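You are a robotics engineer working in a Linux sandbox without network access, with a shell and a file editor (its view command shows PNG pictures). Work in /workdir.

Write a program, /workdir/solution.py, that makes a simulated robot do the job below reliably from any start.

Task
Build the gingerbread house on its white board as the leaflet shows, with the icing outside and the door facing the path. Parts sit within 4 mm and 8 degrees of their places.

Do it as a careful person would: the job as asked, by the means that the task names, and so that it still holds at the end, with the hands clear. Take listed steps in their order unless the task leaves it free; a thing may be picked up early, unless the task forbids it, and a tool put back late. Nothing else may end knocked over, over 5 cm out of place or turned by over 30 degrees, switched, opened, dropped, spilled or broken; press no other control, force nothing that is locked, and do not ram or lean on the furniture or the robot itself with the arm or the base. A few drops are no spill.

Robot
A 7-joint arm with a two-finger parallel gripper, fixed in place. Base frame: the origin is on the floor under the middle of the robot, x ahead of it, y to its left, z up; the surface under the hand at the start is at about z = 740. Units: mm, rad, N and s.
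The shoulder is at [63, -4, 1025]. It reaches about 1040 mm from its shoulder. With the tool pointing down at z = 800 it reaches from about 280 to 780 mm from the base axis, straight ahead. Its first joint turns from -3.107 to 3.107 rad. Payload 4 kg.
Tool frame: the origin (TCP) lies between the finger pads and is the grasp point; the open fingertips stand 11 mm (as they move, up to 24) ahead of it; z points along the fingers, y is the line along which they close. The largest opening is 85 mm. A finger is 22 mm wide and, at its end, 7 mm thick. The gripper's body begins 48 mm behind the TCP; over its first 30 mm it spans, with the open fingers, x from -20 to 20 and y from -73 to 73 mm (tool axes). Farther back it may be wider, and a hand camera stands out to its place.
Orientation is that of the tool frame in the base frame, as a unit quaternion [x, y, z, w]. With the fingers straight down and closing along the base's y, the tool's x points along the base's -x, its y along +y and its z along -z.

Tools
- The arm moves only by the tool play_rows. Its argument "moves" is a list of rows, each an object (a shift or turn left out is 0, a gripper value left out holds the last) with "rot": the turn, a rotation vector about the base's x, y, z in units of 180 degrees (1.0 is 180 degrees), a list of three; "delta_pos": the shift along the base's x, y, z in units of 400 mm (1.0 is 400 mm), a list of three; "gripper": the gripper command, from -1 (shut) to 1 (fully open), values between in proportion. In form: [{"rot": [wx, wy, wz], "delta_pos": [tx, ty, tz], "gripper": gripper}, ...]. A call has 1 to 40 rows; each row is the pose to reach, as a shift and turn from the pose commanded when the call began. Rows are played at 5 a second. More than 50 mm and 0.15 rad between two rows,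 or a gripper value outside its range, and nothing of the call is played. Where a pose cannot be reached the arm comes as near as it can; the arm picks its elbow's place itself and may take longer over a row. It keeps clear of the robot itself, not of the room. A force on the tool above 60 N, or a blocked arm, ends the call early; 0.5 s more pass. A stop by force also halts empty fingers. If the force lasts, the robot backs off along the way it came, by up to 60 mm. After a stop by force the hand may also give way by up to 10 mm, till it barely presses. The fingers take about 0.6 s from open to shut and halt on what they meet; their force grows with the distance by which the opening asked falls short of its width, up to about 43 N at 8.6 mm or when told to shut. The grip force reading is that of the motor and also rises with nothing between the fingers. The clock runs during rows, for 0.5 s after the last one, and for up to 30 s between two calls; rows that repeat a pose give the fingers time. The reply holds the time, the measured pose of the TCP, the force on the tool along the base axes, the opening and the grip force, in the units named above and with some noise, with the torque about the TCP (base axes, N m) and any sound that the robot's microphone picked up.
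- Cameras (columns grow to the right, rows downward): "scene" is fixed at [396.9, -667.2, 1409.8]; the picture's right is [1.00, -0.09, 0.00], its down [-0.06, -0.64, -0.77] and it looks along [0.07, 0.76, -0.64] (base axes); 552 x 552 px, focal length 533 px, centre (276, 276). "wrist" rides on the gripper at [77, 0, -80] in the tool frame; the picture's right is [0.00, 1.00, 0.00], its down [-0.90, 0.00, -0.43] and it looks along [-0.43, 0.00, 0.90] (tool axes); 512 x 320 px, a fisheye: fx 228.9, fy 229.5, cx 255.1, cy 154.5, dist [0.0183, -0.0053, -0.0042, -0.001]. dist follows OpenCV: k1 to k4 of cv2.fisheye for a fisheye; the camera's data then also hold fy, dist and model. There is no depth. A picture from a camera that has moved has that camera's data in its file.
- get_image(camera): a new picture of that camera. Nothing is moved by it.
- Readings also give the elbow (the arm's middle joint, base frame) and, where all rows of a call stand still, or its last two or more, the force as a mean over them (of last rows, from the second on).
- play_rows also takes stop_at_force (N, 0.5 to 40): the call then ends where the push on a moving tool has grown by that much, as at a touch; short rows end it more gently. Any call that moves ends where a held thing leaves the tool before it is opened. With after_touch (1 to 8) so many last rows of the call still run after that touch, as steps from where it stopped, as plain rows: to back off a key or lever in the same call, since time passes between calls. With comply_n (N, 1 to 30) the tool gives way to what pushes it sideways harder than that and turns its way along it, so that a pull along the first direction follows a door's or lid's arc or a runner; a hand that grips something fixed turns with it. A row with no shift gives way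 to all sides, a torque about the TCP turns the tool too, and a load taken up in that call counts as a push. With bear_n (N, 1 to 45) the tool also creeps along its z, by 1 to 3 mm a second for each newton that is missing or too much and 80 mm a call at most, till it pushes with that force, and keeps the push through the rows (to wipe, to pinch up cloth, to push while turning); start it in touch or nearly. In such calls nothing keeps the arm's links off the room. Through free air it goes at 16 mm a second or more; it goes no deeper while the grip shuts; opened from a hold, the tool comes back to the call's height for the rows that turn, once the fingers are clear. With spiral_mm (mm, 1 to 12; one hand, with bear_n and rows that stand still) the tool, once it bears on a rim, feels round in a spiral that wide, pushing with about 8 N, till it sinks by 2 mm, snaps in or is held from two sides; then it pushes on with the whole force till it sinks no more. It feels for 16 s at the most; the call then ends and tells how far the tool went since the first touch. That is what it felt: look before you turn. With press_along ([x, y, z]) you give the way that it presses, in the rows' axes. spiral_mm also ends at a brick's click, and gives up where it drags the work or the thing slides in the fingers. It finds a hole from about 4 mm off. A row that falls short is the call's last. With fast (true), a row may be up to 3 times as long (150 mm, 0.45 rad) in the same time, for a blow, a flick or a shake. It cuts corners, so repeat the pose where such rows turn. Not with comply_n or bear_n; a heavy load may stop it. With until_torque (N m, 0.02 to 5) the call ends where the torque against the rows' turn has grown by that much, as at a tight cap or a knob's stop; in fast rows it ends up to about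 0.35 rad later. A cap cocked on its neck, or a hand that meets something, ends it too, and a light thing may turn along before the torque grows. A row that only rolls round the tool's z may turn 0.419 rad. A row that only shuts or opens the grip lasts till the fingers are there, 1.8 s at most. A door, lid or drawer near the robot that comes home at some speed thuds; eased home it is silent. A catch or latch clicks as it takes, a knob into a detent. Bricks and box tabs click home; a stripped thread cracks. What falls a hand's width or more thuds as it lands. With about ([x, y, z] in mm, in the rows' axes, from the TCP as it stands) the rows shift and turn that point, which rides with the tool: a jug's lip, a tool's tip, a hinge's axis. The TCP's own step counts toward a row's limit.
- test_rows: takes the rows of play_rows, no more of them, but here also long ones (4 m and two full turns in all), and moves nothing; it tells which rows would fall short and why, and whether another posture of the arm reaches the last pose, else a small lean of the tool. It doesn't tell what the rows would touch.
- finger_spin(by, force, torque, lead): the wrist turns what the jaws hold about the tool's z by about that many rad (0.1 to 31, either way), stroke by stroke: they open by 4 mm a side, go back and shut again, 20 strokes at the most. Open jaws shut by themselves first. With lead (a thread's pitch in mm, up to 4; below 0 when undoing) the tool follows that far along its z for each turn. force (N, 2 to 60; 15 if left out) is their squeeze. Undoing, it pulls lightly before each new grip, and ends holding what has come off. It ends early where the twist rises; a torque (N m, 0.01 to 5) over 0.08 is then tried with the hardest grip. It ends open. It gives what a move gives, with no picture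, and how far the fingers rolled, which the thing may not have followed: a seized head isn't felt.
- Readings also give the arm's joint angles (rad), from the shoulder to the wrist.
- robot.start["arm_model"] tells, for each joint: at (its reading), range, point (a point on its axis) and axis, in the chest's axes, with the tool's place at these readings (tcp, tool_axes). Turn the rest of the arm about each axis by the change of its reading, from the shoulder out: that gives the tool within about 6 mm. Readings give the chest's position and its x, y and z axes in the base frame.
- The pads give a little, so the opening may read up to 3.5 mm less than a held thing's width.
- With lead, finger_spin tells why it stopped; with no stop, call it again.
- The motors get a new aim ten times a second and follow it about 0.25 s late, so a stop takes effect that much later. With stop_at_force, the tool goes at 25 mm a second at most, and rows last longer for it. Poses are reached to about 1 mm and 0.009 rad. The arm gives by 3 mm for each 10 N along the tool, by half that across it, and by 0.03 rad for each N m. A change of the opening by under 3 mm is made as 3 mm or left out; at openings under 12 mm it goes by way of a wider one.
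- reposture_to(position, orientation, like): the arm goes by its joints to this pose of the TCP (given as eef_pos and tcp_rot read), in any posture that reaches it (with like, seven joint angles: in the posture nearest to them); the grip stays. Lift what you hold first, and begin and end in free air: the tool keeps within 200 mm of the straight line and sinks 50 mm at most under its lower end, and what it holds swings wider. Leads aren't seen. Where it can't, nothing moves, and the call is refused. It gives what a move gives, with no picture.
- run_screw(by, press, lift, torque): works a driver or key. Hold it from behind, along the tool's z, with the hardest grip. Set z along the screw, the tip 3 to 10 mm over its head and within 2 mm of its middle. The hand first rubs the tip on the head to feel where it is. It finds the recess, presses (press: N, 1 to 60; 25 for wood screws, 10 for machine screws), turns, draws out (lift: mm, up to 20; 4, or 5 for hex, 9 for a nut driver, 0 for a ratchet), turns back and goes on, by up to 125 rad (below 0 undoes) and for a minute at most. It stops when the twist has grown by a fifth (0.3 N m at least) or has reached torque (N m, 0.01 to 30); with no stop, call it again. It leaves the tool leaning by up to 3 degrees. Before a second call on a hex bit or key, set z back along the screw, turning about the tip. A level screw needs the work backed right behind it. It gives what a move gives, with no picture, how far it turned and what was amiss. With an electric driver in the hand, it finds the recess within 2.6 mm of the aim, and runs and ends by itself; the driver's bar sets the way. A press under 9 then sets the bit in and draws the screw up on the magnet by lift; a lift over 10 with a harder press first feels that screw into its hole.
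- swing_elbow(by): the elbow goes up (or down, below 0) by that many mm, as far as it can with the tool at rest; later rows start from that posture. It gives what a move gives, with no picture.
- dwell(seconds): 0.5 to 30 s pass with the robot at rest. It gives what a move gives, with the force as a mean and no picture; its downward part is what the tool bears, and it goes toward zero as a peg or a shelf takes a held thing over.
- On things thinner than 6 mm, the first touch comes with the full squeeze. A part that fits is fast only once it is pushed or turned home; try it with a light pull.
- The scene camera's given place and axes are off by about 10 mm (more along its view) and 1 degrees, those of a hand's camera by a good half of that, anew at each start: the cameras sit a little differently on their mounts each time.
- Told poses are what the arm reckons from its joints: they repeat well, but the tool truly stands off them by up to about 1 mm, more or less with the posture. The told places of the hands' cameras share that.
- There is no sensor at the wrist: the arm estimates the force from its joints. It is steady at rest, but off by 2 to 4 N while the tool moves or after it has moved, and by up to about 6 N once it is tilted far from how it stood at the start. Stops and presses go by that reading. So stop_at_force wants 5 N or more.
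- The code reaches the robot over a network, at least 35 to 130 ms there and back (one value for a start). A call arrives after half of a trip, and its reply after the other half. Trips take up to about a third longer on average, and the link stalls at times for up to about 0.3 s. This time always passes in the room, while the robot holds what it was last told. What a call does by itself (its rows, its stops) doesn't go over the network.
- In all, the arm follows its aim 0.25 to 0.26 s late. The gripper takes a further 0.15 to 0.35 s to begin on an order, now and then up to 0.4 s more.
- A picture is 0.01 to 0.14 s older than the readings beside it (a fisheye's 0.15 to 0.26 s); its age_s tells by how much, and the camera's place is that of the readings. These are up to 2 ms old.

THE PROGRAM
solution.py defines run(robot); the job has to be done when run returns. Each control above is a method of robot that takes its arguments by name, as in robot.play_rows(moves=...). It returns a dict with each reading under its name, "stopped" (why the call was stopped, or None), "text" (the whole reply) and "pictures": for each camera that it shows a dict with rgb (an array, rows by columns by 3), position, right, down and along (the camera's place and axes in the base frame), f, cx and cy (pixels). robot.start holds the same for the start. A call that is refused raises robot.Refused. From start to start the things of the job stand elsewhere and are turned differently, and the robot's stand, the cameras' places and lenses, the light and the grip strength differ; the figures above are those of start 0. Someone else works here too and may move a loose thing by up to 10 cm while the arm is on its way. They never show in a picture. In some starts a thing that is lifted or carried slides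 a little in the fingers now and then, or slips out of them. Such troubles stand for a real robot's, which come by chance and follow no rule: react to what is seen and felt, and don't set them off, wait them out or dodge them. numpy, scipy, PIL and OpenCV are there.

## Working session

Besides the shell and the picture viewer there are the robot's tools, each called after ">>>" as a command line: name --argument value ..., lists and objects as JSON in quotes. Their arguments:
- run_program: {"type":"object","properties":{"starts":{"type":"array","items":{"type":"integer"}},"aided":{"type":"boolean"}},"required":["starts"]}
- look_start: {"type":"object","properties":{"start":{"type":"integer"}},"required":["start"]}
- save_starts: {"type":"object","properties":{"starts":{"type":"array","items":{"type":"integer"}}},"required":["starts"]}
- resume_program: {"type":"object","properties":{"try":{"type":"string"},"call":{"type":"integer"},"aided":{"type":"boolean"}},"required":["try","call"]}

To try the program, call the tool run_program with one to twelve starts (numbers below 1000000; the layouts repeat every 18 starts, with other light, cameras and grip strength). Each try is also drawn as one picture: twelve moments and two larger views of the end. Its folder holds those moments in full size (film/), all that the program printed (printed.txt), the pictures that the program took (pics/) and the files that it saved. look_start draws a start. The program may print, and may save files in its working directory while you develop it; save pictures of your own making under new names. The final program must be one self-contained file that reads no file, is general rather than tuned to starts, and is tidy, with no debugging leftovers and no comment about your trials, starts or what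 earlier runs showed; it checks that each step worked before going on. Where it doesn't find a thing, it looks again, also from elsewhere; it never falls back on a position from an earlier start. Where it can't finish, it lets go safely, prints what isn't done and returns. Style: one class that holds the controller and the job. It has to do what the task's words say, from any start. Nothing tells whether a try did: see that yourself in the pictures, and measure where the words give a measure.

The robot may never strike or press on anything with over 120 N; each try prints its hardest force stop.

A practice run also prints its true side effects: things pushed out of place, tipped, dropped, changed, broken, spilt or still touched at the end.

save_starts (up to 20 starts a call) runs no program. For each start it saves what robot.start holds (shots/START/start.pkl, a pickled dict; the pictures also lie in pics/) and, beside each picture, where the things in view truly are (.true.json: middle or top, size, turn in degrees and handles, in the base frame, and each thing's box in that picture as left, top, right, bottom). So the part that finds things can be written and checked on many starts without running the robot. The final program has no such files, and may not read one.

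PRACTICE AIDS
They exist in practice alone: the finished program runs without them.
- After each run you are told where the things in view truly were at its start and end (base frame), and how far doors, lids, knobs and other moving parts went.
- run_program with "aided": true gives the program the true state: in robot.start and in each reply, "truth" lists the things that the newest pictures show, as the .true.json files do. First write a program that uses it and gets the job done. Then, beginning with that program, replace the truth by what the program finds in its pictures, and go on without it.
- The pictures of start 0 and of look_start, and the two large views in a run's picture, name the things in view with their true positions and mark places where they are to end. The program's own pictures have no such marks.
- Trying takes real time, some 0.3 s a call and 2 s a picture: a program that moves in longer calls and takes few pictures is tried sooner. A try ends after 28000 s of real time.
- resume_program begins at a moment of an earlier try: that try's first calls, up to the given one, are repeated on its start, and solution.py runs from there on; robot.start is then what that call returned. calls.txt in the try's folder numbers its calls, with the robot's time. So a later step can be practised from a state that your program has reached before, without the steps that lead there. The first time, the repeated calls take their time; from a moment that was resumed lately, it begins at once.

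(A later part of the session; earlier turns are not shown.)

```bash
cd /workdir && sed -n '/^#192/,/^#202/p' runs/057_start16/dev.txt | cut -c1-150; python dbg.py 57 16 145,183,193,195
```

```text
#192 c476 t=1165 take wrist real=1303 q=[ 0.5  1.2 -0.6  0.8  0.6  1.3  1.4]
   side 0.18 [ -6.31   3.76 -12.7    0.41   0.18  -0.34]
   side 0.40 [-1.61  7.14 13.29  0.86  0.16  0.28]
   choose door gable [0.77] False [-0.03 -1.22 -0.61 -0.3  -0.01  0.02]
#194 c479 t=1172 approach wrist real=1313 q=[0.7 1.  0.1 1.3 1.3 1.8 0.8]
   side 0.26 [-4.01 -1.79  7.31  0.33  0.24 -0.08]
   side 0.42 [-2.73  7.51 12.42  0.89  0.22  0.24]
   track board 0.00 0.00 [-0.   -0.   -0.1  -0.03  0.01 -0.  ]
   side 0.26 [-4.16 -1.83  7.05  0.33  0.25 -0.1 ]
   side 0.42 [-2.86  7.43 12.48  0.89  0.23  0.24]
   choose door gable [0.73] False [-0.01  1.17  0.7   0.28  0.02 -0.05]
#197 c483 t=1182 find wrist real=1327 q=[-0.   0.8 -0.3  0.8  0.2  1.5  0.8]
   search board 0.27 0.40 [ 418.09 -118.35  759.98   -0.01   -0.01  179.18]
   track board 0.86 0.07 [-2.11 -0.99 -0.21 -0.03  0.01 -0.08]
#198 c485 t=1187 find wrist real=1335 q=[ 0.2  0.8 -0.4  0.7  0.3  1.7  0.9]
   search board 0.25 0.44 [ 397.42 -146.55  759.46   -0.04   -0.01    0.4 ]
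   track board 0.62 0.59 [-0.44 -0.61 -0.56 -0.04 -0.01  0.52]
#199 c487 t=1198 approach wrist real=1350 q=[0.7 1.1 0.1 1.3 1.3 1.8 0.8]
   side 0.16 [-0.36 -2.09 -0.65  0.08 -0.03  0.21]
   side 0.34 [-3.52  6.12 11.21  0.83  0.28  0.24]
   track board 0.00 0.00 [ 0.   -0.    0.17  0.01  0.03  0.  ]
   side 0.15 [-1.19 -3.53 -0.85 -0.03  0.04  0.24]
   side 0.34 [-3.51  6.53 11.18  0.86  0.28  0.23]
   choose door gable [0.74] False [-0.03  1.38  0.71  0.41  0.05 -0.01]
#202 c491 t=1208 find wrist real=1364 q=[-0.   0.9 -0.3  0.7  0.2  1.6  0.6]
```

View /workdir/v/a.png

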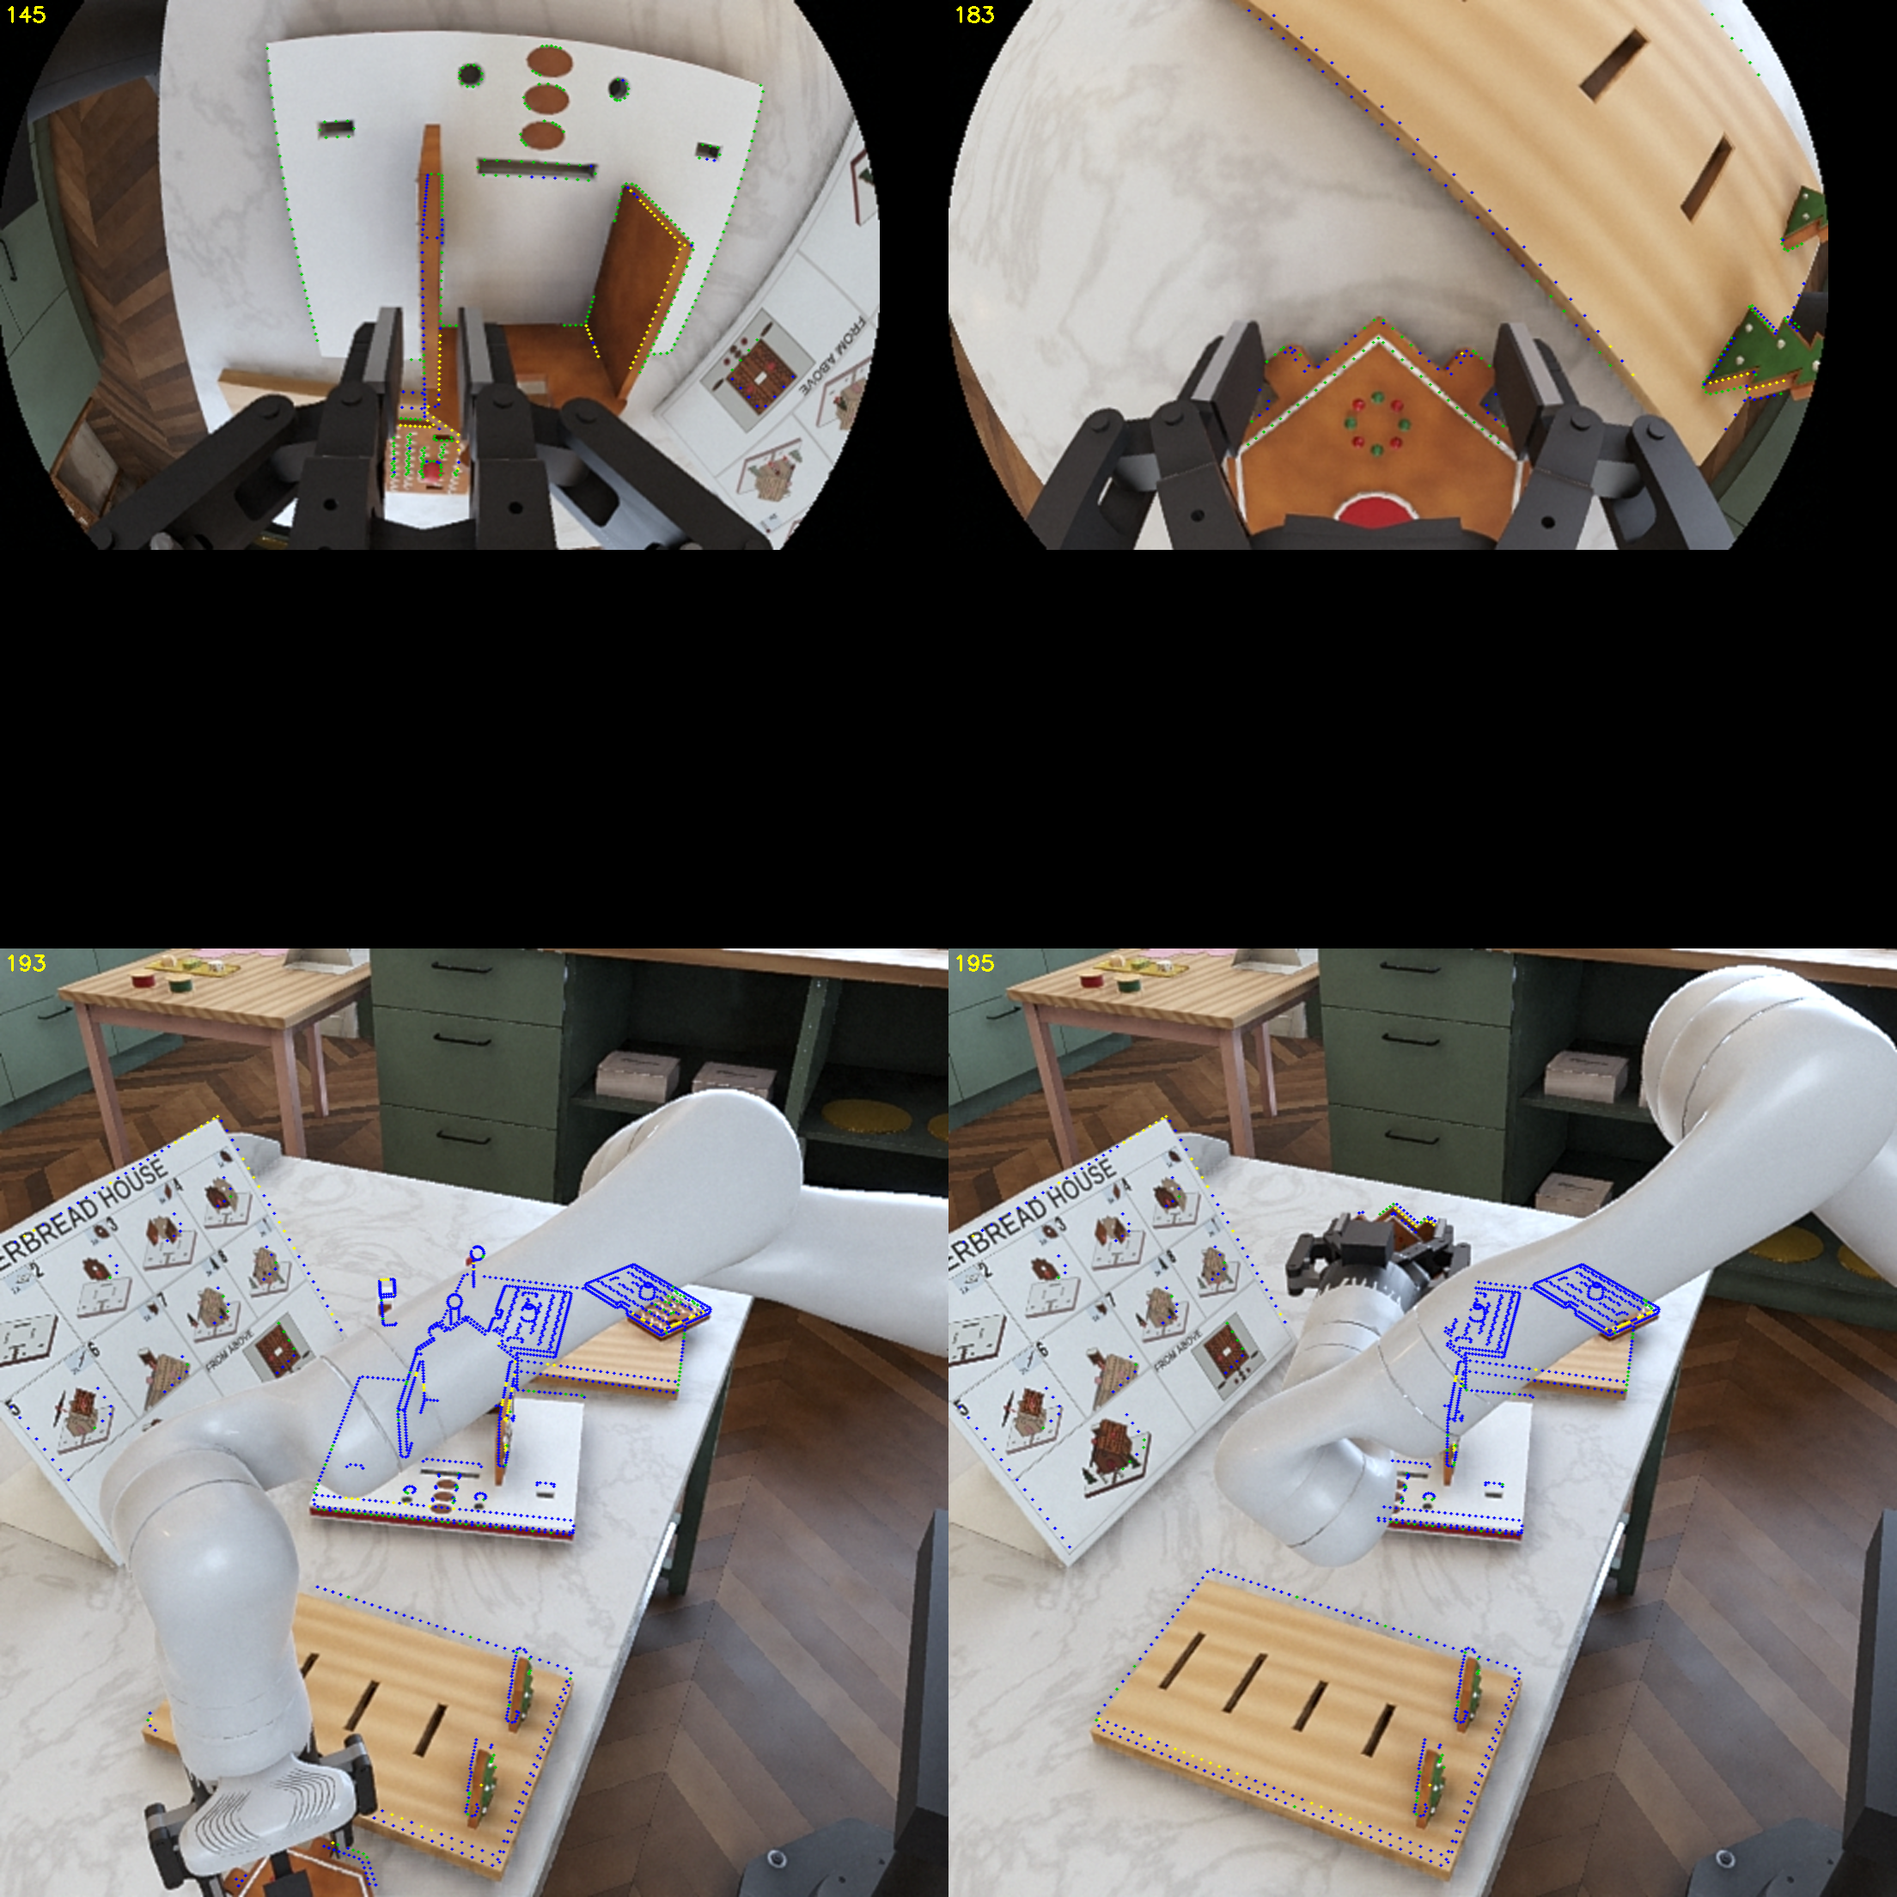

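```bash
cd /workdir && ls && wc -l ginger.py && cat sabotage.json && cat solution.py | head -30
```

```text
__pycache__
addcase.py
ba.py
blocked_gable.pkl
blocked_tree.pkl
cmp
cols.pkl
dbg.py
dev.py
dev_wrapper.py
e1.py
e10.py
e11.py
e12.py
e13.py
e14.py
e15.py
e16.py
e17.py
e18.py
e19.py
e2.py
e20.py
e3.py
e4.py
e5.py
e6.py
e7.py
e70.py
e8.py
e9.py
ed.py
endv.py
ev.py
ev2.py
exp.json
exp1.py
explib.py
fallen
final.py
ginger.py
he14.npy
hook_letgo.py
judge.py
lay.py
leaf.pkl
mkfinal.py
o1.txt
o2.txt
old
pics
plantest.py
probe_state.py
prof
replay.py
replay1.pkl
replay2.pkl
replay3.pkl
replay4.pkl
replay89.py
resume.json
runs
sabotage.json
sh.py
sheet.py
shots
show.py
slides.py
solution.py
start0
state89.pkl
states.pkl
summ.py
t10.py
t11.py
t12.py
t13.py
t14.py
t15.py
t16.py
t20.pkl
t20.py
t21.py
t22.py
t23.py
t30.py
t31.py
t32.py
t32_a.pkl
t32_b.pkl
t32a.txt
t33.py
t34.py
t35.py
t40.py
t41.py
t42.py
t43.py
t44.py
t50.py
t51.py
t52.py
t53.py
t54.py
t55.py
t56.py
t57.py
t58.py
t58_new.txt
t58_new2.txt
t58_old.txt
t59.py
t60.py
t61.py
t62.py
t63.py
t64.py
t65.py
t66.py
t67.py
t68.py
t69.py
t70.py
t71.py
t72.py
t73.py
t74.py
t75.py
t76.py
t77.py
treehold.pkl
truth.py
v
v8794.png
v89.png
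v89b.png
vis.py
1768 ginger.py
{"kinds":["window gable","door gable","wall"],"side":45,"until":"door gable"}
import sys
sys.path.insert(0,'/workdir')
from dev import run
```

```bash
cd /workdir && sed -n 1,420p ginger.py
```

```text
"""Builds the gingerbread house of the leaflet on its slotted board."""
import contextlib
import functools
import itertools
from types import SimpleNamespace

import cv2
import numpy as np
from scipy.ndimage import gaussian_filter1d
from scipy.spatial import ConvexHull
from scipy.spatial.transform import Rotation

TABLE = 740.0
VERTICAL = np.array([0.0, 0.0, 1.0])
SHOULDER = np.array([60.0, 0.0, 1025.0])
UPPER_ARM, FOREARM, HAND = 420.7, 314.5, 309.5
FINGERTIP, LIFT, PINCH = 24.0, 28.0, 32.0
ROOMY, TIGHT = 5.0, 0.3
SHORTEST_SPAN, LONGEST_SPAN, FULL_SPAN = 265.0, 727.0, 734.5
PLAIN, WHITE, GINGER, WOOD, RED, GREEN, DARK, INK, BRIGHT, HIDDEN = range(10)
TINTS = np.array([[0.92, 0.92, 0.92], [1.0, 1.0, 1.0], [0.7, 0.42, 0.22], [1.05, 0.87, 0.6], [0.7, 0.2, 0.25],
                  [0.2, 0.4, 0.2], [0.3, 0.3, 0.3], [0.5, 0.35, 0.3], [1.12, 1.15, 1.17], [0.2, 0.2, 0.2]])
SURVEY = [(600, 70), (600, -230), (560, 380)]
ASTRAY = [2, 0, 2, 0, 3, 0]
FLAT_SLIDE = np.array([1, 0, 1, 0, 1, 0])
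SPREADS = {"roof": [8, 8, 4, 3, 3, 5], "chimney": [8, 8, 0.05, 0.1, 0.1, 5]}
SURE = {"board": 0.6, "rack": 0.7, "tray": 0.6, "leaflet": 0.45}


def pose(x=0.0, y=0.0, z=0.0, roll=0.0, pitch=0.0, yaw=0.0):
    """A 4x4 pose from millimetres and degrees about the fixed x, y and z axes."""
    result = np.eye(4)
    result[:3, :3] = Rotation.from_euler("xyz", [roll, pitch, yaw], degrees=True).as_matrix()
    result[:3, 3] = x, y, z
    return result


def nudge(step):
    """A 4x4 pose from a shift and a rotation vector."""
    result = pose(*step[:3])
    result[:3, :3] = Rotation.from_rotvec(step[3:]).as_matrix()
    return result


def offset(start, end):
    """The shift and rotation vector from one pose to another, in the first one's axes."""
    change = np.linalg.inv(start) @ end
    return np.r_[change[:3, 3], Rotation.from_matrix(change[:3, :3]).as_rotvec()]


def placed(frame, points):
    return points @ frame[:3, :3].T + frame[:3, 3]


def way_up(frame):
    """The way in which a part comes off its seat: along its own z, or straight up if it lies."""
    return frame[:3, 2] if frame[2, 2] > 0.7 else VERTICAL


def above(frame, height):
    return pose(*way_up(frame) * height) @ frame


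def rise(seat, frame):
    return (frame - seat)[:3, 3] @ way_up(seat)


def levelled(frame, height):
    return pose(*frame[:2, 3], height, yaw=np.degrees(np.arctan2(frame[1, 0], frame[0, 0])))


def resting(body, turn, height):
    """The pose of a shape that is turned in some way, with its middle over the origin and its underside at a height."""
    return pose(*-placed(turn, body.centre)[:2], height - placed(turn, body.corners)[:, 2].min()) @ turn


def unit(vectors):
    return vectors / (np.linalg.norm(vectors, axis=-1, keepdims=True) + 1e-12)


def box(xs, ys, zs):
    return list(itertools.product(xs, ys, zs))


def upright(outline, ys=(-3.5, 3.5)):
    return [(x, y, z) for x, z in outline for y in ys]


def level(outline, zs):
    return [(x, y, z) for x, y in outline for z in zs]


def arc(x, y, radius, start=0, end=360, count=13, squash=1.0):
    angles = np.radians(np.linspace(start, end, count))
    return list(zip(x + radius * np.cos(angles), y + squash * radius * np.sin(angles)))


def turned(profile, count=17):
    return [point for radius, z in profile for point in level(arc(0, 0, radius, count=count), [z])]


def mirrored(outline):
    return outline + [(-x, z) for x, z in reversed(outline)]


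def dots_along(corners, spacing):
    """Evenly spread points on a polyline, with their tangents."""
    rows = []
    for start, end in zip(np.array(corners[:-1], float), np.array(corners[1:], float)):
        count = max(1, round(np.linalg.norm(end - start) / spacing))
        rows += [np.r_[start + (end - start) * (k + 0.5) / count, unit(end - start)] for k in range(count)]
    return rows


def shape(pieces, icing=(), spacing=4.0):
    """A body of convex coloured pieces: its planes, surface points, edges and icing lines."""
    planes, cloud, edges, skins = [], [], [], {}
    for colour, corners in pieces:
        hull = ConvexHull(np.array(corners, float))
        planes.append(np.unique(hull.equations.round(5) + 0.0, axis=0))
        for face, (triangle, others) in enumerate(zip(hull.simplices, hull.neighbors)):
            points = hull.points[triangle]
            count = int(np.linalg.norm(points - np.roll(points, 1, 0), axis=1).max() / spacing) + 1
            shares = np.array([(i, j, count - i - j) for i in range(count + 1) for j in range(count + 1 - i)])
            cloud += list(shares @ points / count)
            area = np.linalg.norm(np.cross(points[1] - points[0], points[2] - points[0]))
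            skins.setdefault(colour, []).append((area, points))
            for k, other in enumerate(others):
                if other > face and hull.equations[face, :3] @ hull.equations[other, :3] < 0.999:
                    edges += dots_along(np.delete(points, k, 0), spacing)
    cloud, edges = np.array(cloud), np.array(edges)
    cloud = cloud[np.unique((cloud / [spacing, spacing, spacing]).round(), axis=0, return_index=True)[1]]
    edges = edges[np.unique(edges[:, :3].round(), axis=0, return_index=True)[1]]
    corners = np.vstack([corners for _, corners in pieces])
    centre = (corners.min(0) + corners.max(0)) / 2
    counts = [len(group) for group in planes]
    chance, probes = np.random.default_rng(0), []
    for areas, triangles in (map(np.array, zip(*skin)) for skin in skins.values()):
        chosen = triangles[chance.choice(len(areas), 70, p=areas / areas.sum())]
        probes.append(np.einsum("nk,nkj->nj", chance.dirichlet([1, 1, 1], 70), chosen))
    tinted = dict(zip(skins, probes)).get(GINGER, probes[0])
    rim = edges[chance.choice(len(edges), 120), :3]
    probes.append(rim + 8 * unit((rim - centre) / np.ptp(corners, axis=0)))
    return SimpleNamespace(
        planes=np.vstack(planes), owner=np.repeat(np.arange(len(counts)), counts),
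        starts=np.cumsum([0] + counts[:-1]), colours=np.array([colour for colour, _ in pieces]),
        corners=corners, cloud=np.vstack([cloud, corners]), edges=edges, probes=np.vstack(probes), tinted=tinted,
        icing=np.array([dot for line in icing for dot in dots_along(line, spacing)]).reshape(-1, 6),
        centre=centre, radius=np.linalg.norm(corners - centre, axis=1).max())


def tab(half):
    return GINGER, box((-half, half), (-3.5, 3.5), (0, -8)) + box((2 - half, half - 2), (-1.5, 1.5), [-10])


def piped(outline):
    return upright(outline, [-3.9])


def gable_shape(door):
    pieces = [(GINGER, upright(mirrored([(55, 0), (55, 65), (0, 111.15)]))), tab(30)]
    peg = upright([(28.3, 0), (28.3, 9), (30.7, 12), (41.9, 12), (44.3, 9), (44.3, 0)])
    pieces += [(GINGER, placed(pose(z=111.15, pitch=40, yaw=yaw), np.array(peg))) for yaw in (0, 180)]
    icing = [piped(mirrored([(51, 3), (51, 62.5), (0.01, 105.5)]))]
    if door:
        doorway = [(15.5, 2)] + arc(0, 35.2, 15.5, 0, 180, 9) + [(-15.5, 2)]
        return shape(pieces + [(RED, upright(doorway, (-3.7, -3)))], icing + [piped(doorway)])
    frame = mirrored([(0.01, 37.5), (14, 37.5), (14, 65.5), (0.01, 65.5)])
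    return shape(pieces + [(HIDDEN, box((-12, 12), (-3.6, 3.6), (40, 64)))], icing + [piped(frame)])


def wall_shape():
    windows = [(WHITE, box((x - 12.5, x + 12.5), (-4, -3), (16.5, 41.5))) for x in (-22.5, 22.5)]
    scallops = [piped(arc(x, 58, 7.5, 200, 340, 5)) for x in np.arange(-37.5, 38, 15)]
    return shape([(GINGER, box((-49, 49), (-3.5, 3.5), (0, 63))), tab(24)] + windows, scallops)


def tree_shape():
    tiers = [mirrored(side) for side in ([(22, 0), (9.4, 23)], [(18, 23), (7, 44)], [(13, 44), (0, 66)])]
    painted = [mirrored(side)
               for side in ([(19.4, 1.5), (7.9, 23.3)], [(15.7, 23.3), (5.7, 43.7)], [(11.2, 43.7), (0, 64.5)])]
    return shape([(GINGER, upright(tier)) for tier in tiers] + [tab(8)]
                 + [(GREEN, upright(tier, (-3.55, 3.55))) for tier in painted], spacing=3)


def roof_shape():
    pieces = [(GINGER, box(xs, (-44, top), (0, 7)))
              for xs, top in (((-70, -9.8), 43.6), ((-9.8, 9.8), 35.5), ((9.8, 70), 43.6))]
    pieces += [(DARK, box((x - 4.6, x + 4.6), (-1.15, 16.65), (-0.1, 7.1))) for x in (-53.5, 53.5)]
    pieces.append((RED, turned([(9.2, 7), (9.2, 15), (8, 19.5), (4.6, 23), (0.5, 24)])))
    rows = {31: np.arange(-60, 61, 15), 13.6: (-37.5, -22.5, 22.5, 37.5), -3.4: (-30, -15, 15, 30),
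            -16.6: np.arange(-52.5, 53, 15), -30.6: np.arange(-60, 61, 15)}
    return shape(pieces, [level(arc(x, y, 7.5, 205, 335, 4), [7.4]) for y, xs in rows.items() for x in xs])


def chimney_shape():
    pieces = [(WHITE, box((-17.6, 17.6), (-9.1, 9.1), (50.7, 54.6))),
              (GINGER, box((-17, 17), (-8, 8), (20.5, 50.5))),
              (GINGER, upright(mirrored([(4, 0), (6, 2), (6, 20.5)]), (-8, 8)))]
    pieces += [(GINGER, upright([(6 * s, 20.5), (17 * s, 11.5), (17 * s, 20.5)], (-8, 8))) for s in (-1, 1)]
    return shape(pieces, [upright([(-15, z), (15, z)], [y]) for z in (30, 40) for y in (-8.4, 8.4)], spacing=3)


def stick_shape():
    ball = turned(arc(0, 61.5, 8.5, -80, 80, 7))
    return shape([(RED, ball), (WHITE, turned([(3.5, 0), (5, 1.5), (5, 55)]))], spacing=3)


def board_shape():
    slots = [(0, 71.3, 30.5, 3.9), (0, -35.3, 30.5, 3.9), (51.4, 18, 3.9, 24.6), (-51.4, 18, 3.9, 24.6),
             (98.6, -54.7, 8.5, 3.9), (-98.6, -54.7, 8.5, 3.9)]
    pieces = [(BRIGHT, box((-130, 130), (-100, 100), (-20, 0))),
              (RED, box((-130.3, 130.3), (-100.3, 100.3), (-16, -4)))]
    pieces += [(DARK, box((x - a, x + a), (y - b, y + b), (-1, 0.05))) for x, y, a, b in slots]
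    pieces += [(DARK, level(arc(x, -79.7, 5.35), (-1, 0.05))) for x in (-35.9, 35.9)]
    pieces += [(GINGER, level(arc(0, y, 11, count=17, squash=0.67), (-0.2, 0.3))) for y in (-53, -71, -89)]
    return shape(pieces, spacing=6)


def fingertip(gap):
    """How far the fingertips stand ahead of the TCP at an opening."""
    return FINGERTIP - 57 * (1 - np.sqrt(1 - ((gap / 2 - 5) / 57) ** 2))


def hand_shape(gap, fingers_only=False):
    """The gripper at an opening, with its camera and the wrist, in tool axes."""
    half, tip = gap / 2, fingertip(gap)
    pieces = [box((-20, 20), (-75, 75), (-78, -48)),
              box((-38, 38), (-45, 45), [-100]) + box((-22, 22), (-70, 70), [-78]),
              turned([(47, -100), (47, -HAND - 46)], 9),
              box((66, 102), (-14, 14), (-120, -80)) + box([38], (-14, 14), (-132, -103)),
              box((-57, -30), (-20, 20), (-128, -84)), box((0, 83), (-47, 47), (-166, -138))]
    for s in (-1, 1):
        pieces.append(box((-11, 11), (s * half, s * (half + 7)), (tip, tip - 37.5))
                      + box((-11, 11), [s * (half + 14)], (tip - 6.5, tip - 37.5)))
        pieces.append(box((-14, 14), (s * (half + 2), s * (half + 15)), [tip - 28])
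                      + box((-20, 20), (s * (half + 4), s * (half + 37 - 0.13 * gap)), [tip - 44])
                      + box((-20, 20), (s * 8, s * (64 + 0.13 * gap)), [-65]))
    return shape([(HIDDEN, piece) for piece in (pieces[:1] + pieces[6:] if fingers_only else pieces)], spacing=40)


def cast(body, origin, rays):
    """Where rays first meet a shape: distance, colour and surface normal, all in the shape's axes."""
    distance, colour, normal = np.full(len(rays), np.inf), np.zeros(len(rays), int), np.zeros((len(rays), 3))
    middle = body.centre - origin
    close = np.flatnonzero(middle @ middle - (unit(rays) @ middle) ** 2 < body.radius ** 2 + 1)
    slope = rays[close] @ body.planes[:, :3].T + 1e-12
    reach = -(body.planes[:, :3] @ origin + body.planes[:, 3]) / slope
    inward = np.where(slope < 0, reach, -np.inf)
    enter = np.maximum.reduceat(inward, body.starts, axis=1)
    leave = np.minimum.reduceat(np.where(slope > 0, reach, np.inf), body.starts, axis=1)
    enter[(enter > leave) | (enter < 0)] = np.inf
    piece = enter.argmin(1)
    distance[close], colour[close] = enter.min(1), body.colours[piece]
    normal[close] = body.planes[np.where(body.owner == piece[:, None], inward, -np.inf).argmax(1), :3]
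    return distance, colour, normal


def leaflet_shape():
    """The leaflet leans back from its lower edge; its brown pictures tell where it stands."""
    pictures = [(96, 52, 25, 24), (-95, 58, 24, 22), (-40, 235, 10, 11), (55, 232, 17, 12), (147, 232, 19, 14),
                (-147, 138, 17, 16), (-50, 112, 25, 10), (50, 137, 19, 16), (150, 137, 19, 16)]
    pieces = [(WHITE, box((-210, 210), (0, 3), (0, 297)))]
    pieces += [(INK, box((x - a, x + a), (-0.3, 1), (z - b, z + b))) for x, z, a, b in pictures]
    return shape([(colour, placed(pose(roll=-27), np.array(corners))) for colour, corners in pieces], spacing=12)


def rack_shape(half_width):
    return shape([(WOOD, box((-half_width, half_width), (-150, 150), (-16, 0)))], spacing=8)


def gap_to(body, points):
    """How near the points come to a shape, negative if one is inside."""
    low, high = body.corners.min(0) - 40, body.corners.max(0) + 40
    points = points[((points > low) & (points < high)).all(1)]
    sides = points @ body.planes[:, :3].T + body.planes[:, 3]
    return np.maximum.reduceat(sides, body.starts, axis=1).min(initial=40.0)


def wrist_of(tool):
    return tool[:3, 3] - HAND * tool[:3, 2] - SHOULDER


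def arm_joints(tool):
    """Joint angles for a tool pose with the elbow up, or None where the arm can't get there."""
    wrist = wrist_of(tool)
    span = np.linalg.norm(wrist)
    if not SHORTEST_SPAN < span < FULL_SPAN:
        return None
    elbow = np.arccos((span ** 2 - UPPER_ARM ** 2 - FOREARM ** 2) / (2 * UPPER_ARM * FOREARM))
    turn = np.arctan2(wrist[1], wrist[0])
    lean = np.arccos(wrist[2] / span) - np.arcsin(FOREARM * np.sin(elbow) / span)
    rest = Rotation.from_euler("ZY", [turn, lean + elbow]).as_matrix().T @ tool[:3, :3] * [-1, -1, 1]
    joints = np.array([turn, lean, 0, elbow, -np.arctan2(rest[1, 2], rest[0, 2]), np.arccos(rest[2, 2]),
                       -np.arctan2(rest[2, 1], -rest[2, 0])])
    return joints if abs(turn) < 1.6 and abs(joints[4]) < 2.8 and joints[5] < 2.04 else None


def tool_poses(joints):
    """The tool's poses for rows of joint angles."""
    upper = Rotation.from_euler("ZY", joints[:, :2])
    lower = upper * Rotation.from_euler("ZY", joints[:, 2:4] * [-1, 1])
    axes = (lower * Rotation.from_euler("ZYZ", joints[:, 4:] * [-1, 1, -1])).as_matrix() * [-1, -1, 1]
    poses = np.tile(np.eye(4), (len(joints), 1, 1))
    poses[:, :3, :3] = axes
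    poses[:, :3, 3] = (SHOULDER + upper.apply([0, 0, UPPER_ARM]) + lower.apply([0, 0, FOREARM])
                       + HAND * axes[:, :, 2])
    return poses


def strain(tool):
    """How awkward a tool pose is for the arm: 0 is easy, infinite is out of reach."""
    joints = arm_joints(tool)
    if (joints is None or np.linalg.norm(wrist_of(tool)) > LONGEST_SPAN
            or abs(joints[4]) > 2.3 or not 0.15 < joints[5] < 1.98 or abs(joints[6]) > 2.85):
        return np.inf
    excess = [0.75 - joints[3], joints[3] - 2.2, joints[5] - 1.75, 0.5 - joints[5], abs(joints[6]) - 2.5]
    return 60 * np.maximum(excess, 0).sum()


def straight(start, end, step, turn=6.3):
    """Poses on the straight way from one pose to another, some mm or degrees apart, the first one left out."""
    change = offset(start, end)
    count = int(max(np.linalg.norm(change[:3]) / step, np.degrees(np.linalg.norm(change[3:])) / turn)) + 1
    return [start @ nudge(change * k / count) for k in range(1, count + 1)]


def swing(stations, fineness=1):
    """Poses on the way through these joint angles, a row apart or some times finer."""
    poses = []
    for start, end in zip(stations[:-1], stations[1:]):
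        rough = tool_poses(np.linspace(start, end, 9))
        steps = np.array([offset(a, b) for a, b in zip(rough[:-1], rough[1:])])
        count = int(8 * max(np.linalg.norm(steps[:, :3], axis=1).max() / 32,
                            np.linalg.norm(steps[:, 3:], axis=1).max() / 0.12)) + 1
        poses += list(tool_poses(np.linspace(start, end, count * fineness + 1)[1:]))
        poses.append(poses[-1])
    return poses


def raised(tool, height):
    """A tool pose lifted by some height, and pointed outward where the arm would be too short for that."""
    lifted = pose(z=height) @ tool
    outward = Rotation.from_rotvec(unit(np.cross(wrist_of(tool), VERTICAL)) * np.radians(0.5)).as_matrix()
    for _ in range(80):
        joints = arm_joints(lifted)
        if np.linalg.norm(wrist_of(lifted)) > LONGEST_SPAN or (joints is not None and joints[5] > 1.95):
            lifted[:3, :3] = outward @ lifted[:3, :3]
    return lifted


def ramp(values, low, high):
    return np.clip((values - low) / (high - low), 0, 1)


def likenesses(rgb):
    """For each pixel of a white-balanced picture, how much it looks like each of the colours."""
    red, green, blue = np.moveaxis(np.log(cv2.GaussianBlur(rgb, (0, 0), 0.7) + 0.03), 2, 0)
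    hue, strength = np.degrees(np.arctan2(green - blue, red - green)), np.hypot(red - green, green - blue)
    maps = np.zeros(rgb.shape[:2] + (HIDDEN + 1,), np.float32)
    tinted, grey = ramp(strength, 0.1, 0.25), ramp(strength, 0.3, 0.15)
    woody = ramp(hue, 49, 54) * ramp(strength, 0.68, 0.55)
    maps[..., WOOD] = tinted * woody * ramp(hue, 80, 70)
    maps[..., GINGER] = tinted * (1 - woody) * ramp(hue, 20, 32) * ramp(hue, 70, 60) * ramp(red, -1.2, -0.7)
    maps[..., RED] = ramp(strength, 0.15, 0.4) * ramp(np.abs(hue), 30, 18)
    maps[..., GREEN] = tinted * ramp(hue, 68, 85)
    maps[..., WHITE] = grey * ramp(green, -0.6, -0.2)
    maps[..., BRIGHT] = maps[..., WHITE] * (0.6 + 0.4 * ramp(green, 0.0, 0.12))
    maps[..., DARK] = ramp(cv2.morphologyEx(green, cv2.MORPH_BLACKHAT, np.ones((17, 17))), 0.15, 0.6)
    maps[..., INK] = ramp(green, -0.1, -0.5) * ramp(strength, 0.04, 0.15)
    return maps


def project(picture, points):
    """Pixels of points in the base frame; far outside the picture for those that the lens doesn't see."""
    local = placed(np.linalg.inv(picture.told @ picture.eye.local), points)
    side = np.hypot(local[..., 0], local[..., 1]) + 1e-9
    angle = np.arctan2(side, local[..., 2])
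    if picture.dist is None:
        radius = np.tan(np.minimum(angle, 1.4))
    else:
        radius = np.where(angle > 1.3, 9, angle * np.polyval(picture.dist, angle ** 2))
    return local[..., :2] * (radius / side)[..., None] * picture.focal + picture.centre


def sight(picture, pixels):
    """The camera's place and the rays through some pixels, in the base frame."""
    flat = (pixels - picture.centre) / picture.focal
    radius = np.linalg.norm(flat, axis=1)
    angle = np.arctan(radius)
    for _ in range(0 if picture.dist is None else 4):
        angle = radius / np.polyval(picture.dist, np.minimum(angle, 1.4) ** 2)
    frame = picture.told @ picture.eye.local
    return frame[:3, 3], np.c_[unit(flat) * np.sin(angle)[:, None], np.cos(angle)] @ frame[:3, :3].T


def in_view(picture, pixels, border=3):
    inside = ((pixels >= border) & (pixels <= np.array(picture.rgb.shape[1::-1]) - 1 - border)).all(-1)
    return inside & (picture.dist is None or np.linalg.norm(pixels - picture.centre, axis=-1) < 243)


def sampled(image, pixels):
    """An image's values at a table of pixels."""
    return cv2.remap(image, pixels.astype(np.float32), None, cv2.INTER_CUBIC, borderMode=cv2.BORDER_REPLICATE)


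def edge_frames(middle, half_length, half_width):
    """Frames on the edges of a plate round its middle: x along the edge, y into the plate."""
    halves = half_length, half_width
    return [middle @ pose(yaw=90 * k) @ pose(share * halves[k % 2], -halves[1 - k % 2])
            for k in range(4) for share in (-0.72, -0.33, 0.33, 0.72)]


def near(first, second, distance, angle):
    change = offset(first, second)
    return np.linalg.norm(change[:3]) < distance and np.linalg.norm(change[3:]) < np.radians(angle)


DOWN = pose(pitch=180)
CAMERA = pose(77, 0, -80, roll=-25.48, yaw=90)
```

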